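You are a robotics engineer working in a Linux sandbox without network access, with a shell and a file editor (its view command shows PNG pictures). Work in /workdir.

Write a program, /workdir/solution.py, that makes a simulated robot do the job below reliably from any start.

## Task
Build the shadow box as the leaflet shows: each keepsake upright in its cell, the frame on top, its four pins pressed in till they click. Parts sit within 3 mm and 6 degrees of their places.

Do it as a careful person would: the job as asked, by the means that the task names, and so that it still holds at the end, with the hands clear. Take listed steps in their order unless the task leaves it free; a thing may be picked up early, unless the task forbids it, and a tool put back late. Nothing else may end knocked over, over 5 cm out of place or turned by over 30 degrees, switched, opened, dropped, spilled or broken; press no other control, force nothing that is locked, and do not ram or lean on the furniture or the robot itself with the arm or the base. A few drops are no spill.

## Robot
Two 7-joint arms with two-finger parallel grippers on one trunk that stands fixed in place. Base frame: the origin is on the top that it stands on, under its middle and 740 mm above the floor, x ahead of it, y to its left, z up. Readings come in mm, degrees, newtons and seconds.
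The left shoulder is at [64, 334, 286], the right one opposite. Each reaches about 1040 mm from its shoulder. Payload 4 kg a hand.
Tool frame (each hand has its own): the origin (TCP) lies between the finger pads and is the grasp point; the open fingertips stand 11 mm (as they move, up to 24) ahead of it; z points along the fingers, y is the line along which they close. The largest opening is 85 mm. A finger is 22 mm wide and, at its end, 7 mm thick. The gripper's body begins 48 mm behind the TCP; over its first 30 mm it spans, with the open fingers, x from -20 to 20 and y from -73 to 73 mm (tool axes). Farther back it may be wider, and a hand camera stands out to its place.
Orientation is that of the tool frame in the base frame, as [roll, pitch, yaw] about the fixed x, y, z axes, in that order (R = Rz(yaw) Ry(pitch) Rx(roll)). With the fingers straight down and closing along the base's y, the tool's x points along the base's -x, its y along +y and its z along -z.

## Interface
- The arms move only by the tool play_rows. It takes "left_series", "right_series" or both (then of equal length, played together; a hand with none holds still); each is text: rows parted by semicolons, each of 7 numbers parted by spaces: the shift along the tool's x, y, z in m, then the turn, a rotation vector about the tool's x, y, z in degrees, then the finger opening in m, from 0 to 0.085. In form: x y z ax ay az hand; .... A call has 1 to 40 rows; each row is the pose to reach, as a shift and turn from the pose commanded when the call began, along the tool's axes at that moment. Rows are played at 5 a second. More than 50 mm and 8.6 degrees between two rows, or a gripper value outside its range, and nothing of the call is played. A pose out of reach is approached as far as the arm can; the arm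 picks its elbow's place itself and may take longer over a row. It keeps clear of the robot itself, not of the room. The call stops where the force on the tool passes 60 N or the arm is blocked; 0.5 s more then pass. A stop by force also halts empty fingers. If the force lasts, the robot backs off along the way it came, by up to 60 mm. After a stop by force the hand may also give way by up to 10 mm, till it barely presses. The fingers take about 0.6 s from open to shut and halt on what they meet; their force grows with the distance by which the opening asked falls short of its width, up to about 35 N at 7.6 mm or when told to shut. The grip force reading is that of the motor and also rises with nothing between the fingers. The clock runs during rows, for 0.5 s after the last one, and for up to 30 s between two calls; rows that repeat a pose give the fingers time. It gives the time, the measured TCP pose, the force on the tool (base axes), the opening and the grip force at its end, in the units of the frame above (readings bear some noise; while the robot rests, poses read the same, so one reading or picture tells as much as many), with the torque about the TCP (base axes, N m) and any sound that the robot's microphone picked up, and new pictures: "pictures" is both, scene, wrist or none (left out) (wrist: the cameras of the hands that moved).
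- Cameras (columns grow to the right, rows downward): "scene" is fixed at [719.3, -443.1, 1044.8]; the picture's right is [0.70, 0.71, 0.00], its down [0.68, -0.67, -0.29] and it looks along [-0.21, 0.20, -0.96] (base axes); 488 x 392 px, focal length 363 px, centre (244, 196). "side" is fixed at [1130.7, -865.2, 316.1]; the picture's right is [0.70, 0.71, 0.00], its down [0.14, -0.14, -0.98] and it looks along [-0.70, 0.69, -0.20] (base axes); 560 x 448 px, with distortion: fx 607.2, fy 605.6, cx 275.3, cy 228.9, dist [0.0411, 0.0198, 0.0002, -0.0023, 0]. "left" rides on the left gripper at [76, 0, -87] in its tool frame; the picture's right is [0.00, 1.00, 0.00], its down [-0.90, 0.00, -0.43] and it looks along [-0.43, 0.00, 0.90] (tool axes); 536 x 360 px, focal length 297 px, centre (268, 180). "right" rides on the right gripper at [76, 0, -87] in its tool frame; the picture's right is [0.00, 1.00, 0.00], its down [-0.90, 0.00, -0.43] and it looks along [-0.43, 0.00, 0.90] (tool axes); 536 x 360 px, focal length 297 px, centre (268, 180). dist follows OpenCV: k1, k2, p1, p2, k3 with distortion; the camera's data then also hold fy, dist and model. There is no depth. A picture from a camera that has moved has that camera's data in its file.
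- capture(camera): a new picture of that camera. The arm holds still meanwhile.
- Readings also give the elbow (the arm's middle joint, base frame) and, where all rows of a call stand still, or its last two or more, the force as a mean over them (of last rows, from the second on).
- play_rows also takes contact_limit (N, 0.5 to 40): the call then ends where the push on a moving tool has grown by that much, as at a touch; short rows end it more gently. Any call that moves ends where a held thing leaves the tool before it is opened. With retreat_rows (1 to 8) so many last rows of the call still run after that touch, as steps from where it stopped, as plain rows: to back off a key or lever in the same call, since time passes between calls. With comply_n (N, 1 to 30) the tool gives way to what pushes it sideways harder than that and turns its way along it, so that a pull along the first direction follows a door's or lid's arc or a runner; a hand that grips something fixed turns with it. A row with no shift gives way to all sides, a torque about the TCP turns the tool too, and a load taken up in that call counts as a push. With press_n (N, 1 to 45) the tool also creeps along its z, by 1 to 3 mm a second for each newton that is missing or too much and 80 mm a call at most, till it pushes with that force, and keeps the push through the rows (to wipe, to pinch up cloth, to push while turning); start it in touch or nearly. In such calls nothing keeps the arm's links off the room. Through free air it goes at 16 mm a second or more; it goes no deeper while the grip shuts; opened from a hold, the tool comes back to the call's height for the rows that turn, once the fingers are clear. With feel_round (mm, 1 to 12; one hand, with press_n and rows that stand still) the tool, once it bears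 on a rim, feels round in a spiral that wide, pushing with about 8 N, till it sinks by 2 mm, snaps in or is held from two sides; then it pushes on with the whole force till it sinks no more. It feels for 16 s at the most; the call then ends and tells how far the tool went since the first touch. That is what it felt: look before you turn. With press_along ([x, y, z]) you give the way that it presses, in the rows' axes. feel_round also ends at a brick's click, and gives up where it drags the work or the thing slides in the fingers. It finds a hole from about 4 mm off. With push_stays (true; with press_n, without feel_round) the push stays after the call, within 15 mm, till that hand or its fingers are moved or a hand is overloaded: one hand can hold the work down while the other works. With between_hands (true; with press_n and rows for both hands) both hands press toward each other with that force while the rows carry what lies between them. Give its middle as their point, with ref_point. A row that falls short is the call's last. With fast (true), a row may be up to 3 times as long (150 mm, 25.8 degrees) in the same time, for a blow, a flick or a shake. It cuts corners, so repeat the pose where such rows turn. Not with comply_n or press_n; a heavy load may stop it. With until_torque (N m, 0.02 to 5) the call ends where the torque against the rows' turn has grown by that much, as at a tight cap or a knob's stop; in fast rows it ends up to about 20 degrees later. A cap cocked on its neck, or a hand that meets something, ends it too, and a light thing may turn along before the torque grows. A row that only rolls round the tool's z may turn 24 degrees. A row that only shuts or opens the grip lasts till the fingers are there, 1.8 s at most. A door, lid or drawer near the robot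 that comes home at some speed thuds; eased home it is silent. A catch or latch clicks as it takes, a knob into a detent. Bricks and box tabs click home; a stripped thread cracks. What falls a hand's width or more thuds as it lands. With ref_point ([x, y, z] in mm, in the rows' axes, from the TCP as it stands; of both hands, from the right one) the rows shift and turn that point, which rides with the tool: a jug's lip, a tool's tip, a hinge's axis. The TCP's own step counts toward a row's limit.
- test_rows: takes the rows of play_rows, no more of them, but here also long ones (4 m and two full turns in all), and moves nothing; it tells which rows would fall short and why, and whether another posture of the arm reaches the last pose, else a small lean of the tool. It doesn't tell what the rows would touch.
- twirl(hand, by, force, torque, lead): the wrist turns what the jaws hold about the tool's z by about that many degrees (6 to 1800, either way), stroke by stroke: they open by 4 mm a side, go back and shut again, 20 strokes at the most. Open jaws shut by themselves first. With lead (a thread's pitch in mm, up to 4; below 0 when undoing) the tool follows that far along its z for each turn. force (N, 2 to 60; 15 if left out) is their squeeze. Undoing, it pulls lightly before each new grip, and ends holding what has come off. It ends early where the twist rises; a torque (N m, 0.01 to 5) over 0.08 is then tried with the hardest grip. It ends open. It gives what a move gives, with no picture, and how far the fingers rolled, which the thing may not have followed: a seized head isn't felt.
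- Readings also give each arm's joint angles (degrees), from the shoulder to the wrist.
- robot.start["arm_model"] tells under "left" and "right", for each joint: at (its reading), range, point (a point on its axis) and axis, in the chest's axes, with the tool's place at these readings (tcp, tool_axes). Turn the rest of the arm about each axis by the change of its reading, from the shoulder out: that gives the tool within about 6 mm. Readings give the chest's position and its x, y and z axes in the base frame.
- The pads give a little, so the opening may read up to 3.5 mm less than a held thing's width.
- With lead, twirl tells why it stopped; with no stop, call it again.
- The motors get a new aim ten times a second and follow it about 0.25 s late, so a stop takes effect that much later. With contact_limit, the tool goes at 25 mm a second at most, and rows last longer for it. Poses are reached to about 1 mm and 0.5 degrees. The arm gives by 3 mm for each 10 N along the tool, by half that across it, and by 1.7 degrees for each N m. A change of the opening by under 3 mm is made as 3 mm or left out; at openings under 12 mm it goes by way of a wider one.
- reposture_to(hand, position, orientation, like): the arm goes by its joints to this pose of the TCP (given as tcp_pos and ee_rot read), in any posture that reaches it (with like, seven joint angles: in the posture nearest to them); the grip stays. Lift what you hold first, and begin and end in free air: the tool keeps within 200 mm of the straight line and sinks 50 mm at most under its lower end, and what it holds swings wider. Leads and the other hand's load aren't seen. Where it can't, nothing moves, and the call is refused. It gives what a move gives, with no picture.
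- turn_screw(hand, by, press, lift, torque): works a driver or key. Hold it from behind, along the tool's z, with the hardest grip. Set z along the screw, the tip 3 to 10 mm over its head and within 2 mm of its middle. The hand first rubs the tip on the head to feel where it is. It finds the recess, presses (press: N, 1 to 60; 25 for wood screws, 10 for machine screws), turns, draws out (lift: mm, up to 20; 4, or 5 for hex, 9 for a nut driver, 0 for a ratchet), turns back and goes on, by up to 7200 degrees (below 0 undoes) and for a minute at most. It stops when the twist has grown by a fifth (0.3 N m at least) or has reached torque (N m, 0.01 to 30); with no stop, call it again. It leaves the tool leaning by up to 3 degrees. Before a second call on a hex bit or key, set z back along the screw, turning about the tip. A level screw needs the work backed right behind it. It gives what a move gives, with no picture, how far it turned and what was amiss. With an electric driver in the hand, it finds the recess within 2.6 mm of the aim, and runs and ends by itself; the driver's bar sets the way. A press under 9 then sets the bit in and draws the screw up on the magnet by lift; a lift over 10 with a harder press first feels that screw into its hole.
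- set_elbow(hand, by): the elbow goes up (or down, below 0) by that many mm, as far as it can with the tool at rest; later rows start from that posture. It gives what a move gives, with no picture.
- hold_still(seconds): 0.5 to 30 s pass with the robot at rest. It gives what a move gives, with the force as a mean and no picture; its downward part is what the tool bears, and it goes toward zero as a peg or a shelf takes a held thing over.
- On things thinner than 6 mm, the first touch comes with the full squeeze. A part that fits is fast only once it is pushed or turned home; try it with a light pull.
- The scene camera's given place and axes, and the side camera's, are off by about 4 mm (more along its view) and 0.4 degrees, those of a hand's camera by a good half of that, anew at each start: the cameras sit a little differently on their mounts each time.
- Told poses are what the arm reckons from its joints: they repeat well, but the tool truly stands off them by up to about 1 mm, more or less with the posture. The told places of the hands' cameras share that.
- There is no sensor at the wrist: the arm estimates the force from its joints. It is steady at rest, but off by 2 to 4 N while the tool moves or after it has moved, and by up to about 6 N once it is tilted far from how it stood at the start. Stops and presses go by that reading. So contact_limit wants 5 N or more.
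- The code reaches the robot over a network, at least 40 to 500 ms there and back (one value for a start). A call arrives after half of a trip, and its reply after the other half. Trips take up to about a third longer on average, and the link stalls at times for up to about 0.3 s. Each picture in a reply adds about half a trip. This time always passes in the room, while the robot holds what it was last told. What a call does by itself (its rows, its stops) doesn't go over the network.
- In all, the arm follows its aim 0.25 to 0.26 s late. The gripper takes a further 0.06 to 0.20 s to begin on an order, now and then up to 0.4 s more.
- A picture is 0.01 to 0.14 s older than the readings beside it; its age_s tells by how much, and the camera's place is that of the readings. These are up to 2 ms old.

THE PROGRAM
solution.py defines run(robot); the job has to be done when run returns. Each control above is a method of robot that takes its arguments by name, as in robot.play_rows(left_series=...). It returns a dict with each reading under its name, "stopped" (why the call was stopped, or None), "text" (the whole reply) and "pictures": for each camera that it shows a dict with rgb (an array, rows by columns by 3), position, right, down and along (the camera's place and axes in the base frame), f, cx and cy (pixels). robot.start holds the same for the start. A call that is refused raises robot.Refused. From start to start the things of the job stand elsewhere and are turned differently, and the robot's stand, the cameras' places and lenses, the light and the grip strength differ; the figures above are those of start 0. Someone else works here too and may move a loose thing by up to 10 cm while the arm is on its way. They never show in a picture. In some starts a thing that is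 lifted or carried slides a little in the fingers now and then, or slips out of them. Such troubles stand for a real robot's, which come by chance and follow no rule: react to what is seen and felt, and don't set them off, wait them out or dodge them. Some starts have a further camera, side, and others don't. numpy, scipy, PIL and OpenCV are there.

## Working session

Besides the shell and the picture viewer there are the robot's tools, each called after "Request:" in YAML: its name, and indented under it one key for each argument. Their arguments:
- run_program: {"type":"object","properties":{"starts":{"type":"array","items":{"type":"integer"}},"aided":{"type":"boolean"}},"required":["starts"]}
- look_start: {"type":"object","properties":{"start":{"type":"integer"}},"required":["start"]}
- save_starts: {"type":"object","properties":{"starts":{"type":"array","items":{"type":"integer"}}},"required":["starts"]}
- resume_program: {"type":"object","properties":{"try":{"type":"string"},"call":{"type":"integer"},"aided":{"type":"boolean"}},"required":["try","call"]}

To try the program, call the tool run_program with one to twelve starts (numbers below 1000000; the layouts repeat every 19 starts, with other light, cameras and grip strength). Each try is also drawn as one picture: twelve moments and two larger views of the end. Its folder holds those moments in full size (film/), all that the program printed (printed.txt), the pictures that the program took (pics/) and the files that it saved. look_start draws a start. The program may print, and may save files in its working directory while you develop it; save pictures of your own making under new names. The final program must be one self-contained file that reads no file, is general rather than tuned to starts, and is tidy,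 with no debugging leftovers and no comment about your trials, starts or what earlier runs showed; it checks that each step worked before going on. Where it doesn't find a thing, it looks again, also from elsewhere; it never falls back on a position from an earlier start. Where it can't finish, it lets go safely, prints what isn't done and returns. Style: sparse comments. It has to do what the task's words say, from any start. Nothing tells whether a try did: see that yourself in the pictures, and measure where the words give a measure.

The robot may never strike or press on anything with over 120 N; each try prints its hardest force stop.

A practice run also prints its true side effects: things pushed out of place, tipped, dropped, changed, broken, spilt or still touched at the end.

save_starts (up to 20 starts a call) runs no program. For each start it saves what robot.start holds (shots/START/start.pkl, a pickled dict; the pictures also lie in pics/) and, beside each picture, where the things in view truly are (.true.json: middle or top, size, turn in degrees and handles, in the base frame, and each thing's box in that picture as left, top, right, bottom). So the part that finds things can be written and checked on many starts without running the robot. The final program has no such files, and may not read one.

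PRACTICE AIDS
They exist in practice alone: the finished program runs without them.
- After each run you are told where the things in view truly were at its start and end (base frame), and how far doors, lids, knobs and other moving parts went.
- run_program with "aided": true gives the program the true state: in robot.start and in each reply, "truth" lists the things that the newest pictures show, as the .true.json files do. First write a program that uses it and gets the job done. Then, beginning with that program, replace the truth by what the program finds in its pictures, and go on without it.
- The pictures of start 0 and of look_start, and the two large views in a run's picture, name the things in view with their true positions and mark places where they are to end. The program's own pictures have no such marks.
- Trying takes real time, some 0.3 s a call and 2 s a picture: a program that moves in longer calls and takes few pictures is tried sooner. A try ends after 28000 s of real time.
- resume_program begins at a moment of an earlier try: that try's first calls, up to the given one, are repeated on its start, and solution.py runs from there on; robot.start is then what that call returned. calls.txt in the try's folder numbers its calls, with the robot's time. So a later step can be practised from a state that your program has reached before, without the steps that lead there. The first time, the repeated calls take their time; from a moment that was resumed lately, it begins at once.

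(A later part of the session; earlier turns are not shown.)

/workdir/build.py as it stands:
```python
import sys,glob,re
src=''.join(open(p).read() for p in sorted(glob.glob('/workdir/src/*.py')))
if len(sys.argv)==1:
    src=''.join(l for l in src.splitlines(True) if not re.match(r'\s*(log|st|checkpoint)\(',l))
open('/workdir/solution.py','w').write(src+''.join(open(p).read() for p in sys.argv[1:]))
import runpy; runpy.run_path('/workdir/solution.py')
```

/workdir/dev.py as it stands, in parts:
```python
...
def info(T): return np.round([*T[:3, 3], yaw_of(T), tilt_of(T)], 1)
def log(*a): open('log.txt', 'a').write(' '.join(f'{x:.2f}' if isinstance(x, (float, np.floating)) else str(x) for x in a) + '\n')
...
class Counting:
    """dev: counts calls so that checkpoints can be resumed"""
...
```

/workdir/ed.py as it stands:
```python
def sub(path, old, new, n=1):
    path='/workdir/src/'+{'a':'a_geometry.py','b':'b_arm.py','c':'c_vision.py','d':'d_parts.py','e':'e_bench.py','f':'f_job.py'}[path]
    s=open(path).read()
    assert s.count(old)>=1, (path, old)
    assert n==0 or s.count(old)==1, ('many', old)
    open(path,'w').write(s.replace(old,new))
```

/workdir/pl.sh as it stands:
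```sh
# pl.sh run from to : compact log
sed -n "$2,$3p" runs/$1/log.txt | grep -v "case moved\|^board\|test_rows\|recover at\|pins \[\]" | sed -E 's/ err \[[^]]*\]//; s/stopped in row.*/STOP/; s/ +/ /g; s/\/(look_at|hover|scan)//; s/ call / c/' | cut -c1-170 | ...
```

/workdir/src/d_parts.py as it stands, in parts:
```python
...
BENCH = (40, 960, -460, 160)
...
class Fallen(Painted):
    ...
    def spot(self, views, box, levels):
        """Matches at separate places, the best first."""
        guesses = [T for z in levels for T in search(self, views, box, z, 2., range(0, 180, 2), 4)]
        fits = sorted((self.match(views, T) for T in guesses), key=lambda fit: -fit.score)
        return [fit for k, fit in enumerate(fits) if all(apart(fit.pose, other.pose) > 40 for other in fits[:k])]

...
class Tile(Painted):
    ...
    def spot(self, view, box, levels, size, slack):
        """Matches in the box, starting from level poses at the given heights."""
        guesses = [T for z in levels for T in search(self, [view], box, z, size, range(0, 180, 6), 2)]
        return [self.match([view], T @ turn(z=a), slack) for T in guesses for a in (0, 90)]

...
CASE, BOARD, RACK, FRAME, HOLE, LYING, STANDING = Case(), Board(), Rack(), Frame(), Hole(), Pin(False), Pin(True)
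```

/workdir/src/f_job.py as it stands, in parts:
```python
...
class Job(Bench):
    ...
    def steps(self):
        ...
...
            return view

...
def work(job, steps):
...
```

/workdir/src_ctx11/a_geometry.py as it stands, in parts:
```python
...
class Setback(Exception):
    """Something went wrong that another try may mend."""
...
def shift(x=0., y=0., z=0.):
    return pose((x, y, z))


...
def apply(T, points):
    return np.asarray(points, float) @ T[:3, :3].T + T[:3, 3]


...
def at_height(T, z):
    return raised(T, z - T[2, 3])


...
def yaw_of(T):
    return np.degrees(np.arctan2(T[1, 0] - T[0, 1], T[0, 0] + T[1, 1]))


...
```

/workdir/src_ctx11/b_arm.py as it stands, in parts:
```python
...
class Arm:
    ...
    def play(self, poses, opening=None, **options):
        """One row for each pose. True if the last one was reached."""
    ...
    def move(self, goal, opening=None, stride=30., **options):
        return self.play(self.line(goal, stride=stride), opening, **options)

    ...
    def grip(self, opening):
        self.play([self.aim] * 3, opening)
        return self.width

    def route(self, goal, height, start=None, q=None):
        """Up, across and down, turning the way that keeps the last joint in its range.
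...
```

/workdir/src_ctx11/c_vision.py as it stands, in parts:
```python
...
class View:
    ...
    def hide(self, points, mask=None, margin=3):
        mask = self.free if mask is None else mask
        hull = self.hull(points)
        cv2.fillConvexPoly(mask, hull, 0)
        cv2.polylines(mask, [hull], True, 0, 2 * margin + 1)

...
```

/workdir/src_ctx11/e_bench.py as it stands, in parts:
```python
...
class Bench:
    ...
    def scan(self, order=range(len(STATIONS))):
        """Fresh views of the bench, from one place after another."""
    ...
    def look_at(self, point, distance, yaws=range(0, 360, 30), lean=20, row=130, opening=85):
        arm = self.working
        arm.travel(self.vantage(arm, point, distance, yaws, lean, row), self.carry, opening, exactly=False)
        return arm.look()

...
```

```bash
cd /workdir; cat > e31.py <<'EOF'
from ed import sub
sub('f', '''        for view in self.scan((3, 2, 0)):
            fits = part.spot([view], BENCH, (3, 15, 39))
''', '''        def without_frame(view):
            for body in FRAME.bodies if frame.score > 0.4 else ():
                view.hide(apply(frame.pose, body), margin=1)
            return view

        frame = FRAME.spot(next(self.scan([3])), BENCH, [27])
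        for view in chain([self.views[3]], self.scan((2, 0))):
            fits = part.spot([without_frame(view)], BENCH, (3, 15, 39))
''')
sub('f', '''                views = [self.look_at(T[:3, 3], 210, yaw_of(T) + np.add(side, (0, -20, 20)), 0, 150) for side in (90, -90)]
''', '''                views = [without_frame(self.look_at(T[:3, 3], 210, yaw_of(T) + np.add(side, (0, -20, 20)), 0, 150))
                         for side in (90, -90)]
''')
EOF
python3 e31.py; cat > exp.py <<'EOF'

import os, random
_sq = Job.square_up
ST = dict(n=0)
def _drop(self, held, wall):
    ST['n'] += 1
    placed = ST.setdefault('placed', 0)
    if placed == ST['which'] and not ST.get('done'):
        ST['done'] = True
        arm = self.working
        goal = at_height(self.case @ wall @ inv(held), self.carry)
        way = arm.route(goal, self.carry)
        f = ST['f']
        if f > 0: arm.play(way[:max(1, int(len(way) * f))])
        else: arm.move(shift(0, ST['side'] * 4) @ arm.aim)
        log('DROP', placed, f, info(arm.at @ held))
        arm.grip(20)
        raise Setback("dropped")
    return _sq(self, held, wall)
Job.square_up = _drop
_fd = Job.fit_divider
def _fit(self, *a):
    _fd(self, *a); ST['placed'] = ST.get('placed', 0) + 1
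Job.fit_divider = _fit
def run(robot):
    m = re.findall(r'start(\d+)', os.getcwd())
    k = int(m[-1]) if m else random.randrange(1000)
    ST.update(which=(1, 3, 0, 2)[k % 2 + 2 * (k % 8 > 5)], f=(0, 0, .3, .4, .6, .7, 1., .15)[k % 8], side=(1, -1)[k % 3 > 0])
    log('EXP', os.getcwd(), k, ST)
    try:
        job = Job(Counting(robot)); work(job, job.steps()[:8])
    except Exception as e: log('SETBACK CRASH', traceback.format_exc()); print('CRASH', repr(e)[:100])
EOF
python3 build.py dev.py exp.py
```

```text
(no output)
```

Request:
run_program:
  starts: [88,89,90,91,92,93,94,95]

```text
start 88: the program ran to its end; ended at 834 s after 356 calls; force stops 0; side effects: none; picture: runs/086_start88/film.png
truly, at the start (base frame, mm): keepsake case middle [505.0, -192.0, 18.0], turned 0.0 degrees; lighthouse tile middle [248.0, -205.0, 19.0], turned -3.0 degrees; star tile middle [439.0, -56.0, 9.0], turned -87.0 degrees; boat tile middle [163.0, -282.0, 18.0], turned 3.0 degrees; compass tile middle [163.0, -128.0, 17.0], turned -1.0 degrees; heart tile middle [345.0, -307.0, 18.0], turned 80.0 degrees; bottle tile middle [236.0, 45.0, 10.0], turned 83.0 degrees; house tile middle [248.0, -282.0, 18.0], turned 1.0 degrees; photo tile middle [351.0, -174.0, 17.0], turned 128.0 degrees; spool tile middle [163.0, -205.0, 20.0], turned 0.0 degrees; long divider middle [746.0, -339.0, 17.0], turned 0.0 degrees; short divider middle [746.0, -273.0, 17.0], turned 0.0 degrees; long divider middle [746.0, -306.0, 17.0], turned 0.0 degrees; short divider middle [746.0, -240.0, 17.0], turned 0.0 degrees; glazed frame middle [752.0, -101.0, 20.0], turned -14.0 degrees; corner pin middle [123.0, -63.0, 10.0], turned -178.0 degrees
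truly, at the end (base frame, mm): keepsake case middle [506.0, -188.0, 18.0], turned 0.0 degrees; lighthouse tile middle [248.0, -205.0, 19.0], turned -3.0 degrees; star tile middle [439.0, -56.0, 9.0], turned -87.0 degrees; boat tile middle [163.0, -282.0, 18.0], turned 3.0 degrees; compass tile middle [163.0, -128.0, 17.0], turned -1.0 degrees; heart tile middle [345.0, -307.0, 18.0], turned 80.0 degrees; bottle tile middle [236.0, 45.0, 10.0], turned 83.0 degrees; house tile middle [248.0, -282.0, 18.0], turned 1.0 degrees; photo tile middle [351.0, -174.0, 17.0], turned 128.0 degrees; spool tile middle [163.0, -205.0, 20.0], turned 0.0 degrees; long divider middle [506.0, -213.0, 19.0], turned 180.0 degrees; short divider middle [536.0, -188.0, 19.0], turned -90.0 degrees; long divider middle [506.0, -162.0, 19.0], turned 0.0 degrees; short divider middle [477.0, -188.0, 19.0], turned -90.0 degrees; glazed frame middle [752.0, -98.0, 20.0], turned -14.0 degrees; corner pin middle [123.0, -63.0, 10.0], turned -178.0 degrees
a long divider: it slipped out of the fingers
a long divider: it was not gripped
a long divider: it was not gripped
a long divider: it was not gripped
a long divider: it was not gripped
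a long divider: it was not gripped
The shadow box is built.

start 89: the program ran to its end; ended at 1452 s after 558 calls; force stops 0; side effects: none; picture: runs/086_start89/film.png
truly, at the start (base frame, mm): keepsake case middle [497.0, -186.0, 18.0], turned -4.0 degrees; lighthouse tile middle [248.0, -205.0, 19.0], turned -3.0 degrees; star tile middle [333.0, -128.0, 17.0], turned 0.0 degrees; boat tile middle [155.0, -295.0, 18.0], turned 30.0 degrees; compass tile middle [105.0, -78.0, 14.0], turned 24.0 degrees; heart tile middle [333.0, -282.0, 18.0], turned 2.0 degrees; bottle tile middle [209.0, 47.0, 10.0], turned -91.0 degrees; house tile middle [248.0, -282.0, 18.0], turned 1.0 degrees; photo tile middle [333.0, -205.0, 17.0], turned -3.0 degrees; spool tile middle [163.0, -205.0, 20.0], turned 0.0 degrees; long divider middle [752.0, -331.0, 17.0], turned 3.0 degrees; short divider middle [749.0, -265.0, 17.0], turned 3.0 degrees; long divider middle [750.0, -298.0, 17.0], turned 3.0 degrees; short divider middle [747.0, -232.0, 17.0], turned 3.0 degrees; glazed frame middle [741.0, -121.0, 20.0], turned 3.0 degrees; corner pin middle [168.0, -84.0, 15.0], turned -102.0 degrees
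truly, at the end (base frame, mm): keepsake case middle [499.0, -182.0, 18.0], turned -4.0 degrees; lighthouse tile middle [248.0, -205.0, 19.0], turned -3.0 degrees; star tile middle [333.0, -128.0, 17.0], turned 0.0 degrees; boat tile middle [155.0, -295.0, 18.0], turned 30.0 degrees; compass tile middle [105.0, -78.0, 14.0], turned 24.0 degrees; heart tile middle [333.0, -282.0, 18.0], turned 2.0 degrees; bottle tile middle [209.0, 47.0, 10.0], turned -91.0 degrees; house tile middle [248.0, -282.0, 18.0], turned 1.0 degrees; photo tile middle [333.0, -205.0, 17.0], turned -3.0 degrees; spool tile middle [163.0, -205.0, 20.0], turned 0.0 degrees; long divider middle [497.0, -208.0, 19.0], turned -4.0 degrees; short divider middle [528.0, -184.0, 19.0], turned 86.0 degrees; long divider middle [500.0, -157.0, 19.0], turned -4.0 degrees; short divider middle [747.0, -235.0, 25.0], turned 3.0 degrees; glazed frame middle [741.0, -120.0, 20.0], turned 3.0 degrees; corner pin middle [168.0, -84.0, 15.0], turned -102.0 degrees
a short divider: dropped
a short divider: it is not to be seen
a short divider: it is not to be seen
a short divider: it is not to be seen
a short divider: it is not to be seen
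a short divider: it is not to be seen
a short divider: it is not to be seen
a short divider: it is not to be seen
Not done: a short divider

start 90: the program ran to its end; ended at 1340 s after 511 calls; force stops 0; side effects: none; picture: runs/086_start90/film.png
truly, at the start (base frame, mm): keepsake case middle [518.0, -219.0, 18.0], turned 90.0 degrees; lighthouse tile middle [248.0, -205.0, 19.0], turned -3.0 degrees; star tile middle [333.0, -128.0, 17.0], turned 0.0 degrees; boat tile middle [163.0, -282.0, 18.0], turned 3.0 degrees; compass tile middle [227.0, -131.0, 17.0], turned -49.0 degrees; heart tile middle [333.0, -282.0, 18.0], turned 2.0 degrees; bottle tile middle [170.0, 28.0, 10.0], turned 102.0 degrees; house tile middle [248.0, -282.0, 18.0], turned 1.0 degrees; photo tile middle [333.0, -205.0, 17.0], turned -3.0 degrees; spool tile middle [118.0, -198.0, 19.0], turned -154.0 degrees; long divider middle [748.0, -326.0, 17.0], turned 0.0 degrees; short divider middle [748.0, -260.0, 17.0], turned 0.0 degrees; long divider middle [748.0, -293.0, 17.0], turned 0.0 degrees; short divider middle [748.0, -227.0, 17.0], turned 0.0 degrees; glazed frame middle [745.0, -91.0, 20.0], turned 7.0 degrees; corner pin middle [173.0, -52.0, 27.0], turned -90.0 degrees
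truly, at the end (base frame, mm): keepsake case middle [519.0, -220.0, 18.0], turned 91.0 degrees; lighthouse tile middle [248.0, -205.0, 19.0], turned -3.0 degrees; star tile middle [333.0, -128.0, 17.0], turned 0.0 degrees; boat tile middle [163.0, -282.0, 18.0], turned 3.0 degrees; compass tile middle [227.0, -131.0, 17.0], turned -49.0 degrees; heart tile middle [333.0, -282.0, 18.0], turned 2.0 degrees; bottle tile middle [170.0, 28.0, 10.0], turned 102.0 degrees; house tile middle [248.0, -282.0, 18.0], turned 1.0 degrees; photo tile middle [333.0, -205.0, 17.0], turned -3.0 degrees; spool tile middle [118.0, -198.0, 19.0], turned -154.0 degrees; long divider middle [722.0, -309.0, 25.0], turned -15.0 degrees; short divider middle [748.0, -261.0, 17.0], turned 0.0 degrees; long divider middle [493.0, -221.0, 19.0], turned -89.0 degrees; short divider middle [748.0, -228.0, 17.0], turned 0.0 degrees; glazed frame middle [745.0, -92.0, 20.0], turned 7.0 degrees; corner pin middle [173.0, -52.0, 27.0], turned -90.0 degrees
a long divider: dropped
a long divider: it is not to be seen
a long divider: it is not to be seen
a long divider: it is not to be seen
a long divider: it is not to be seen
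a long divider: it is not to be seen
a long divider: it is not to be seen
a long divider: it is not to be seen
Not done: a long divider, a short divider, a short divider

start 91: the program ran to its end; ended at 532 s after 278 calls; force stops 0; side effects: none; picture: runs/086_start91/film.png
truly, at the start (base frame, mm): keepsake case middle [505.0, -192.0, 18.0], turned 0.0 degrees; lighthouse tile middle [248.0, -205.0, 19.0], turned -3.0 degrees; star tile middle [441.0, -56.0, 9.0], turned -45.0 degrees; boat tile middle [163.0, -282.0, 18.0], turned 3.0 degrees; compass tile middle [163.0, -128.0, 17.0], turned -1.0 degrees; heart tile middle [355.0, -320.0, 17.0], turned -25.0 degrees; bottle tile middle [226.0, 29.0, 10.0], turned 173.0 degrees; house tile middle [248.0, -282.0, 18.0], turned 1.0 degrees; photo tile middle [328.0, -169.0, 17.0], turned -53.0 degrees; spool tile middle [163.0, -205.0, 20.0], turned 0.0 degrees; long divider middle [735.0, -314.0, 17.0], turned -4.0 degrees; short divider middle [740.0, -248.0, 17.0], turned -4.0 degrees; long divider middle [737.0, -281.0, 17.0], turned -4.0 degrees; short divider middle [742.0, -215.0, 17.0], turned -4.0 degrees; glazed frame middle [749.0, -105.0, 20.0], turned -4.0 degrees; corner pin middle [221.0, -74.0, 14.0], turned -121.0 degrees
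truly, at the end (base frame, mm): keepsake case middle [510.0, -191.0, 18.0], turned 0.0 degrees; lighthouse tile middle [248.0, -205.0, 19.0], turned -3.0 degrees; star tile middle [441.0, -56.0, 9.0], turned -45.0 degrees; boat tile middle [163.0, -282.0, 18.0], turned 3.0 degrees; compass tile middle [163.0, -128.0, 17.0], turned -1.0 degrees; heart tile middle [355.0, -320.0, 17.0], turned -25.0 degrees; bottle tile middle [226.0, 29.0, 10.0], turned 173.0 degrees; house tile middle [248.0, -282.0, 18.0], turned 1.0 degrees; photo tile middle [328.0, -169.0, 17.0], turned -53.0 degrees; spool tile middle [163.0, -205.0, 20.0], turned 0.0 degrees; long divider middle [510.0, -216.0, 19.0], turned -1.0 degrees; short divider middle [540.0, -191.0, 19.0], turned -90.0 degrees; long divider middle [510.0, -165.0, 19.0], turned 0.0 degrees; short divider middle [481.0, -190.0, 19.0], turned -90.0 degrees; glazed frame middle [749.0, -104.0, 20.0], turned -4.0 degrees; corner pin middle [221.0, -74.0, 14.0], turned -121.0 degrees
a short divider: dropped
a short divider: it slipped out of the fingers
a short divider: it was not gripped
a short divider: it was not gripped
The shadow box is built.

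start 92: the program ran to its end; ended at 368 s after 201 calls; force stops 0; side effects: none; picture: runs/086_start92/film.png
truly, at the start (base frame, mm): keepsake case middle [563.0, -182.0, 18.0], turned -2.0 degrees; lighthouse tile middle [298.0, -205.0, 19.0], turned -3.0 degrees; star tile middle [402.0, -76.0, 19.0], turned 19.0 degrees; boat tile middle [192.0, -304.0, 18.0], turned -64.0 degrees; compass tile middle [266.0, -115.0, 17.0], turned -31.0 degrees; heart tile middle [383.0, -282.0, 18.0], turned 2.0 degrees; bottle tile middle [310.0, 5.0, 10.0], turned -103.0 degrees; house tile middle [310.0, -307.0, 18.0], turned 93.0 degrees; photo tile middle [407.0, -205.0, 17.0], turned -176.0 degrees; spool tile middle [213.0, -205.0, 20.0], turned 0.0 degrees; long divider middle [792.0, -318.0, 17.0], turned 0.0 degrees; short divider middle [792.0, -252.0, 17.0], turned 0.0 degrees; long divider middle [792.0, -285.0, 17.0], turned 0.0 degrees; short divider middle [792.0, -219.0, 17.0], turned 0.0 degrees; glazed frame middle [793.0, -108.0, 20.0], turned 0.0 degrees; corner pin middle [168.0, -72.0, 9.0], turned 176.0 degrees
truly, at the end (base frame, mm): keepsake case middle [562.0, -182.0, 18.0], turned -2.0 degrees; lighthouse tile middle [298.0, -205.0, 19.0], turned -3.0 degrees; star tile middle [402.0, -76.0, 19.0], turned 19.0 degrees; boat tile middle [192.0, -304.0, 18.0], turned -64.0 degrees; compass tile middle [266.0, -115.0, 17.0], turned -31.0 degrees; heart tile middle [383.0, -282.0, 18.0], turned 2.0 degrees; bottle tile middle [310.0, 5.0, 10.0], turned -103.0 degrees; house tile middle [310.0, -307.0, 18.0], turned 93.0 degrees; photo tile middle [407.0, -205.0, 17.0], turned -176.0 degrees; spool tile middle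 [213.0, -205.0, 20.0], turned 0.0 degrees; long divider middle [561.0, -208.0, 19.0], turned -2.0 degrees; short divider middle [532.0, -182.0, 19.0], turned -92.0 degrees; long divider middle [562.0, -157.0, 19.0], turned -2.0 degrees; short divider middle [591.0, -183.0, 19.0], turned 88.0 degrees; glazed frame middle [793.0, -110.0, 20.0], turned 0.0 degrees; corner pin middle [168.0, -72.0, 9.0], turned 176.0 degrees
a long divider: it slipped out of the fingers
a short divider: it slipped out of the fingers
The shadow box is built.

start 93: the program ran to its end; ended at 1346 s after 586 calls; force stops 0; side effects: none; picture: runs/086_start93/film.png
truly, at the start (base frame, mm): keepsake case middle [505.0, -192.0, 18.0], turned 0.0 degrees; lighthouse tile middle [253.0, -196.0, 19.0], turned -2.0 degrees; star tile middle [337.0, -118.0, 17.0], turned 1.0 degrees; boat tile middle [179.0, -303.0, 18.0], turned -32.0 degrees; compass tile middle [167.0, -120.0, 17.0], turned 0.0 degrees; heart tile middle [363.0, -261.0, 18.0], turned 90.0 degrees; bottle tile middle [252.0, -119.0, 18.0], turned -1.0 degrees; house tile middle [254.0, -273.0, 18.0], turned 2.0 degrees; photo tile middle [338.0, -195.0, 17.0], turned -2.0 degrees; spool tile middle [108.0, -211.0, 17.0], turned 157.0 degrees; long divider middle [746.0, -339.0, 17.0], turned 0.0 degrees; short divider middle [746.0, -273.0, 17.0], turned 0.0 degrees; long divider middle [746.0, -306.0, 17.0], turned 0.0 degrees; short divider middle [746.0, -240.0, 17.0], turned 0.0 degrees; glazed frame middle [742.0, -107.0, 20.0], turned -22.0 degrees; corner pin middle [197.0, -68.0, 14.0], turned -136.0 degrees
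truly, at the end (base frame, mm): keepsake case middle [505.0, -196.0, 18.0], turned 2.0 degrees; lighthouse tile middle [253.0, -196.0, 19.0], turned -2.0 degrees; star tile middle [337.0, -118.0, 17.0], turned 1.0 degrees; boat tile middle [179.0, -303.0, 18.0], turned -32.0 degrees; compass tile middle [167.0, -120.0, 17.0], turned 0.0 degrees; heart tile middle [363.0, -261.0, 18.0], turned 90.0 degrees; bottle tile middle [252.0, -119.0, 18.0], turned -1.0 degrees; house tile middle [254.0, -273.0, 18.0], turned 2.0 degrees; photo tile middle [338.0, -195.0, 17.0], turned -2.0 degrees; spool tile middle [108.0, -211.0, 17.0], turned 157.0 degrees; long divider middle [506.0, -222.0, 19.0], turned 2.0 degrees; short divider middle [535.0, -195.0, 19.0], turned -88.0 degrees; long divider middle [504.0, -170.0, 19.0], turned 2.0 degrees; short divider middle [523.0, -214.0, 47.0], turned -58.0 degrees; glazed frame middle [742.0, -108.0, 20.0], turned -22.0 degrees; corner pin middle [197.0, -68.0, 14.0], turned -136.0 degrees
a short divider: dropped
a short divider: it is not to be seen
a short divider: it is not to be seen
a short divider: it is not to be seen
a short divider: it was not gripped
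a short divider: it was not gripped
a short divider: it is not to be seen
a short divider: it is not to be seen
Not done: a short divider

start 94: the program ran to its end; ended at 1070 s after 491 calls; force stops 0; side effects: none; picture: runs/086_start94/film.png
truly, at the start (base frame, mm): keepsake case middle [502.0, -246.0, 18.0], turned 102.0 degrees; lighthouse tile middle [259.0, -202.0, 19.0], turned -108.0 degrees; star tile middle [475.0, -59.0, 9.0], turned 137.0 degrees; boat tile middle [178.0, -317.0, 18.0], turned 176.0 degrees; compass tile middle [156.0, -105.0, 17.0], turned -71.0 degrees; heart tile middle [333.0, -282.0, 18.0], turned 2.0 degrees; bottle tile middle [296.0, -98.0, 18.0], turned 8.0 degrees; house tile middle [248.0, -282.0, 18.0], turned 1.0 degrees; photo tile middle [337.0, -168.0, 17.0], turned -87.0 degrees; spool tile middle [173.0, -215.0, 20.0], turned 112.0 degrees; long divider middle [748.0, -346.0, 17.0], turned 2.0 degrees; short divider middle [745.0, -280.0, 17.0], turned 2.0 degrees; long divider middle [747.0, -313.0, 17.0], turned 2.0 degrees; short divider middle [744.0, -247.0, 17.0], turned 2.0 degrees; glazed frame middle [740.0, -136.0, 20.0], turned 2.0 degrees; corner pin middle [211.0, -79.0, 15.0], turned -180.0 degrees
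truly, at the end (base frame, mm): keepsake case middle [499.0, -247.0, 18.0], turned 102.0 degrees; lighthouse tile middle [259.0, -202.0, 19.0], turned -108.0 degrees; star tile middle [475.0, -59.0, 9.0], turned 137.0 degrees; boat tile middle [178.0, -317.0, 18.0], turned 176.0 degrees; compass tile middle [156.0, -105.0, 17.0], turned -71.0 degrees; heart tile middle [332.0, -246.0, 18.0], turned 4.0 degrees; bottle tile middle [296.0, -98.0, 18.0], turned 8.0 degrees; house tile middle [248.0, -282.0, 18.0], turned 1.0 degrees; photo tile middle [337.0, -168.0, 17.0], turned -87.0 degrees; spool tile middle [173.0, -215.0, 20.0], turned 113.0 degrees; long divider middle [475.0, -252.0, 19.0], turned -78.0 degrees; short divider middle [493.0, -217.0, 19.0], turned -168.0 degrees; long divider middle [525.0, -241.0, 19.0], turned -78.0 degrees; short divider middle [506.0, -276.0, 19.0], turned 12.0 degrees; glazed frame middle [740.0, -137.0, 20.0], turned 3.0 degrees; corner pin middle [211.0, -83.0, 15.0], turned -91.0 degrees
a long divider: dropped
a long divider: it was not gripped
a long divider: something is in the way of the fingers
a long divider: something is in the way of the fingers
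a long divider: something is in the way of the fingers
a long divider: something is in the way of the fingers
a long divider: something is in the way of the fingers
a long divider: something is in the way of the fingers
The shadow box is built.

start 95: the program ran to its end; ended at 290 s after 165 calls; force stops 0; side effects: none; picture: runs/086_start95/film.png
truly, at the start (base frame, mm): keepsake case middle [508.0, -192.0, 18.0], turned 0.0 degrees; lighthouse tile middle [239.0, -167.0, 19.0], turned -72.0 degrees; star tile middle [349.0, -108.0, 17.0], turned -5.0 degrees; boat tile middle [150.0, -320.0, 17.0], turned 105.0 degrees; compass tile middle [163.0, -128.0, 17.0], turned -1.0 degrees; heart tile middle [333.0, -282.0, 18.0], turned 2.0 degrees; bottle tile middle [196.0, 47.0, 10.0], turned -98.0 degrees; house tile middle [242.0, -296.0, 18.0], turned -141.0 degrees; photo tile middle [333.0, -205.0, 17.0], turned -3.0 degrees; spool tile middle [130.0, -228.0, 20.0], turned -99.0 degrees; long divider middle [746.0, -340.0, 17.0], turned 0.0 degrees; short divider middle [746.0, -274.0, 17.0], turned 0.0 degrees; long divider middle [746.0, -307.0, 17.0], turned 0.0 degrees; short divider middle [746.0, -241.0, 17.0], turned 0.0 degrees; glazed frame middle [737.0, -95.0, 20.0], turned -7.0 degrees; corner pin middle [142.0, -74.0, 15.0], turned 168.0 degrees
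truly, at the end (base frame, mm): keepsake case middle [505.0, -191.0, 18.0], turned 0.0 degrees; lighthouse tile middle [239.0, -167.0, 19.0], turned -72.0 degrees; star tile middle [349.0, -108.0, 17.0], turned -5.0 degrees; boat tile middle [150.0, -320.0, 17.0], turned 105.0 degrees; compass tile middle [163.0, -128.0, 17.0], turned -1.0 degrees; heart tile middle [333.0, -282.0, 18.0], turned 2.0 degrees; bottle tile middle [196.0, 47.0, 10.0], turned -98.0 degrees; house tile middle [242.0, -296.0, 18.0], turned -141.0 degrees; photo tile middle [333.0, -205.0, 17.0], turned -3.0 degrees; spool tile middle [130.0, -228.0, 20.0], turned -99.0 degrees; long divider middle [506.0, -217.0, 19.0], turned 0.0 degrees; short divider middle [535.0, -191.0, 19.0], turned -90.0 degrees; long divider middle [505.0, -166.0, 19.0], turned 0.0 degrees; short divider middle [476.0, -191.0, 19.0], turned -90.0 degrees; glazed frame middle [737.0, -94.0, 20.0], turned -7.0 degrees; corner pin middle [142.0, -74.0, 15.0], turned 168.0 degrees
a short divider: dropped
The shadow box is built.
```

```bash
cd /workdir; for s in 88 91 94 92 95 93; do echo "== $s"; grep -A400 "DROP" runs/086_start$s/log.txt | grep "DROP\|close\|plan\|gripped\|in the way\|passed\|SETBACK\|down \|find_fallen" | sed -E 's/ err \[[^]]*\]//; s/stopped in row.*/STOP/; s/ +/ /g; s/find_fallen\/(look_at|scan) r call [0-9]+//; s/SETBACK a [a-z]+ divider/SB/' | awk '/^ #/{printf "%s",$1; next} {print}' | cut -c1-120 | head -34; done
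```

```text
== 88
== 91
DROP 3 0.40 [ 652.8 -207.9 80.9 -27.1 0.2]
SB dropped 
#32#33#34 close [ 661.1 -195.3 30.7 150.8 9.4] 0.75
 plan right 3.07 2.75 26
SB it slipped out of the fingers 
#39#40#41 close [ 662. -195.1 30. 144.5 9. ] 0.70
 plan right 3.33 3.10 26
 gripped at [ 714.6 -232.5 42.5] F [ 1.8 -0.1 1.8] w 19.50 
SB it was not gripped 
#46#47#48 close [ 662.4 -195.6 29.9 142.5 9.4] 0.70
 plan right 4.23 3.98 26
 gripped at [ 727.5 -246.1 39.2] F [ 1.8 -0.6 2.4] w 20.00 
SB it was not gripped 
#53#54#55 close [ 662. -196.5 29.9 141.7 9. ] 0.74
 plan right 4.31 3.98 26
 gripped at [ 602.5 -150.5 61.9] F [ 0.7 -0.6 0.5] w 25.90 
 passed at [534.9 -64.6 238.8] F [ 1.3 -2.6 2. ] w 3.20 
 down -0.1 at [ 480.4 -183.8 43.2] F [ 1.7 -1.3 5.3] w 2.90 
== 94
DROP 0 1.00 [ 421.9 -263.5 80.2 -77.9 0.2]
SB dropped 
 gripped at [ 754. -347.3 41.5] F [-0.1 0.5 0.5] w 2.80 
 down -0.4 at [ 477.1 -259.1 42. ] F [-0.1 -0.4 3.2] w 2.80 
#26#27#28 close [ 515.7 -336.1 4.6 12.3 0. ] 0.44
#29#30 close [ 722.2 -234.3 18.6 2.3 0. ] 0.55
 plan right 4.92 4.58 26
 gripped at [ 631.2 -238.4 38.9] F [-0.2 1.3 -0.3] w 19.60 
SB it was not gripped 
#35#36#37 close [ 516.1 -335.7 8.2 12.3 0. ] 0.45
#38#39 close [ 759.8 -232.8 20.1 2.2 0. ] 0.54
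 plan right 13.32 2.75 26
 in the way at [ 704.9 -234.5 50.5] F [-0.8 0.2 3. ] w 34.00 STOP
SB something is in the way of the fingers 
#44#45#46 close [ 483. -236.4 3.7 102. 0. ] 0.38
#47#48 close [ 761.3 -232.9 18. 2.2 0. ] 0.52
 plan right 15.66 4.58 26
 in the way at [ 670.2 -236.3 50.2] F [-0.2 -0.4 0.8] w 33.60 STOP
SB something is in the way of the fingers 
#53#54#55 close [ 484.6 -237. 5.4 101.8 0. ] 0.40
#56#57 close [ 749. -262.4 0.9 4. 10.8] 0.63
 plan right 15.16 2.75 26
 in the way at [ 695.7 -262.2 49.1] F [-1.1 -0.1 2.6] w 34.90 STOP
SB something is in the way of the fingers 
#62#63#64 close [ 513.7 -336.4 -1.4 12.2 0.1] 0.48
#65#66 close [ 741.2 -268.3 8. 1.8 11.8] 0.51
 plan right 4.92 4.58 26
 in the way at [ 648.8 -267. 39.4] F [-0.6 -0.3 -0.4] w 34.40 STOP
SB something is in the way of the fingers 
#71#72#73 close [ 506.2 -246.3 29.6 102.2 0. ] 0.38
#74#75 close [ 760.7 -232.8 18.8 2.3 0. ] 0.56
 plan right 16.06 2.75 26
 in the way at [ 705.5 -235.3 50.4] F [0.2 0.6 0.4] w 33.60 STOP
SB something is in the way of the fingers 
== 92
== 95
DROP 2 0.15 [ 744.3 -273.7 79.7 0.2 0.2]
SB dropped 
 gripped at [ 739.4 -273.2 41.6] F [-1.1 -3.4 0.3] w 2.80 
 down 0.5 at [ 534.9 -186.3 43. ] F [ 0.5 -4. 5.2] w 2.80 
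 gripped at [ 740.9 -240.3 41.8] F [ 1.6 -2.3 -1.7] w 2.80 
 down -0.0 at [ 476.3 -186.4 43.2] F [ 0.7 -2.7 2. ] w 2.80 
== 93
DROP 3 0.70 [ 524.6 -214.2 81.1 -58.7 0.1]
SB dropped 
#34#35#36 close [ 516.8 -257.6 36. 2. 0. ] 0.42
#37#38 close [ 580.3 -194.5 28.1 92.2 1.5] 0.38
#39#40#41 close [ 516.7 -255.8 39.5 1.1 2.1] 0.43
#42#43 close [ 500.7 -256.6 36.5 1.9 0.5] 0.43
#44#45#46 close [ 365.5 -157.5 9.2 90.8 0. ] 0.43
#47#48 close [ 525.1 -141.2 15.4 -0.1 4.2] 0.46
SB it is not to be seen 
#53#54#55 close [ 517.1 -261. 29.8 4.8 5.9] 0.42
#56#57 close [ 514.7 -201.2 31.7 2.9 3.1] 0.35
#58#59#60 close [ 516.6 -256.9 37.7 2. 0. ] 0.41
#61#62 close [ 500.7 -256.1 37.4 2.2 0. ] 0.40
#63#64#65 close [ 501. -256.9 36.9 2.1 0.1] 0.43
#66#67 close [ 514.5 -200.4 37. 2.2 0. ] 0.35
SB it is not to be seen 
#72#73#74 close [ 516.8 -257.2 37.1 2.1 0. ] 0.43
#75#76 close [ 517.1 -257.1 35.9 2.1 0.1] 0.38
#77#78#79 close [ 517.2 -261.2 30. 5.2 6.3] 0.44
#80#81 close [ 500.8 -256.3 37. 2.1 0.6] 0.41
#82#83#84 close [ 365.5 -157.6 8.5 90.8 0. ] 0.44
#85#86 close [ 580.4 -196.8 36.6 92. 0. ] 0.38
SB it is not to be seen 
#91#92#93 close [ 517.3 -261.1 29.8 4.9 5.9] 0.43
#94#95 close [ 517.7 -259.5 31.7 3.4 2.6] 0.38
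#96#97#98 close [ 517.1 -261.3 29.4 5. 6.1] 0.44
#99#100 close [ 500.6 -256. 36.9 2.1 0.1] 0.42
#101#102#103 close [ 500.8 -256.3 37.6 2.1 0. ] 0.43
#104#105 close [ 582.1 -196.7 33.1 94. 3.3] 0.53
 plan right 11.60 3.98 26
 gripped at [ 578.4 -118.6 61.3] F [ 2. -1.3 6.5] w 20.00 
SB it was not gripped 
#110#111#112 close [ 516.8 -261.7 30. 5.5 6. ] 0.43
#113#114 close [ 499.3 -259. 35.5 2.6 0.1] 0.37
```

```bash
cd /workdir && ls && wc -l src/*.py && cat exp.py && grep -n "def \|^class " src/f_job.py
```

```text
__pycache__
base.py
build.py
dev.py
e1.py
e10.py
e11.py
e12.py
e13.py
e14.py
e15.py
e16.py
e17.py
e18.py
e19.py
e2.py
e20.py
e21.py
e22.py
e23.py
e24.py
e25.py
e26.py
e27.py
e28.py
e29.py
e3.py
e30.py
e31.py
e4.py
e5.py
e6.py
e7.py
e8.py
e9.py
ed.py
exp.py
exp_t.py
inhand.py
kin.py
lf.py
lg.py
lib.py
log.txt
mont.py
ortho.py
pics
pl.sh
rs.py
runs
shots
solution.py
src
src_ctx10
src_ctx11
src_ctx3
src_ctx4
src_ctx5
src_ctx6
src_ctx7
src_ctx8
src_ctx9
start0
t1.py
t10.py
t11.py
t12.py
t13.py
t14.py
t15.py
t16.py
t17.py
t18.py
t19.py
t2.py
t20.py
t21.py
t22.py
t23.py
t24.py
t25.py
t26.py
t27.py
t28.py
t29.py
t3.py
t30.py
t31.py
t32.py
t33.py
t34.py
t35.py
t36.py
t4.py
t5.py
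t6.py
t7.py
t8.py
t9.py
trace.txt
tt.py
v
   122 src/a_geometry.py
   234 src/b_arm.py
   263 src/c_vision.py
   460 src/d_parts.py
   321 src/e_bench.py
   682 src/f_job.py
  2082 total

import os, random
_sq = Job.square_up
ST = dict(n=0)
def _drop(self, held, wall):
    ST['n'] += 1
    placed = ST.setdefault('placed', 0)
    if placed == ST['which'] and not ST.get('done'):
        ST['done'] = True
        arm = self.working
        goal = at_height(self.case @ wall @ inv(held), self.carry)
        way = arm.route(goal, self.carry)
        f = ST['f']
        if f > 0: arm.play(way[:max(1, int(len(way) * f))])
        else: arm.move(shift(0, ST['side'] * 4) @ arm.aim)
        log('DROP', placed, f, info(arm.at @ held))
        arm.grip(20)
        raise Setback("dropped")
    return _sq(self, held, wall)
Job.square_up = _drop
_fd = Job.fit_divider
def _fit(self, *a):
    _fd(self, *a); ST['placed'] = ST.get('placed', 0) + 1
Job.fit_divider = _fit
def run(robot):
    m = re.findall(r'start(\d+)', os.getcwd())
    k = int(m[-1]) if m else random.randrange(1000)
    ST.update(which=(1, 3, 0, 2)[k % 2 + 2 * (k % 8 > 5)], f=(0, 0, .3, .4, .6, .7, 1., .15)[k % 8], side=(1, -1)[k % 3 > 0])
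    log('EXP', os.getcwd(), k, ST)
    try:
        job = Job(Counting(robot)); work(job, job.steps()[:8])
    except Exception as e: log('SETBACK CRASH', traceback.format_exc()); print('CRASH', repr(e)[:100])
5:class Job(Bench):
7:    def __init__(self, robot):
12:    def steps(self):
23:    def begin(self):
31:    def survey(self):
40:    def find_dividers(self, length):
53:    def take_standing(self, length, T, grasp):
66:    def find_fallen(self, part):
67:        def without_frame(view):
85:    def take_fallen(self, length, standing, grasp):
112:    def fit_divider(self, length, slot):
138:    def square_up(self, held, wall):
154:    def lower_divider(self, slot, depth, held, side):
156:        def tool(across, height, roll=0, along=0):
159:        def caught():
164:        def short_by():
189:    def best_of(self, fits):
191:        def score(fit):
198:    def locate(self, tile):
220:    def takes(self, tile, T):
226:    def setting(self, arm, grasp, cell):
231:    def ways_to_cell(self, tile, cell, T):
238:    def afloat(self, T, view):
243:    def see_tile(self, tile, T):
260:    def take_tile(self, tile, T, ways):
274:    def wedged(self, T):
280:    def plate_grasp(self, T):
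285:    def wriggle(self, hold):
287:        def pull():
302:    def work_loose(self, tile, T):
341:    def bring_near(self, tile, cell, T):
352:        def ways(T):
362:    def set_tile(self, tile, cell, grasp):
364:        def tool(place, opening=grasp.width):
385:    def inspect(self, tile, cell):
395:    def fit_tile(self, tile, cell):
396:        def seated(T):
416:    def find_frame(self):
429:    def take_frame(self):
445:    def fit_frame(self):
473:    def footing(self, point):
477:    def pin_views(self):
485:    def find_pin(self):
506:    def look_at_pin(self, fit):
512:    def ways_with_pin(self, fit):
519:        def takes(arms, grasps):
535:    def awkward(self, T):
541:    def layouts(self):
548:    def take_pin(self, fit, view):
565:    def see_hole(self, k, view):
574:    def insert_pin(self, held, end):
586:    def feel_for_hole(self, goal, held):
588:        def sinks(T):
611:    def press_pin(self, k):
638:    def fit_pin(self):
656:def succeeds(robot, name, task):
666:def work(job, steps):
680:def run(robot):
```

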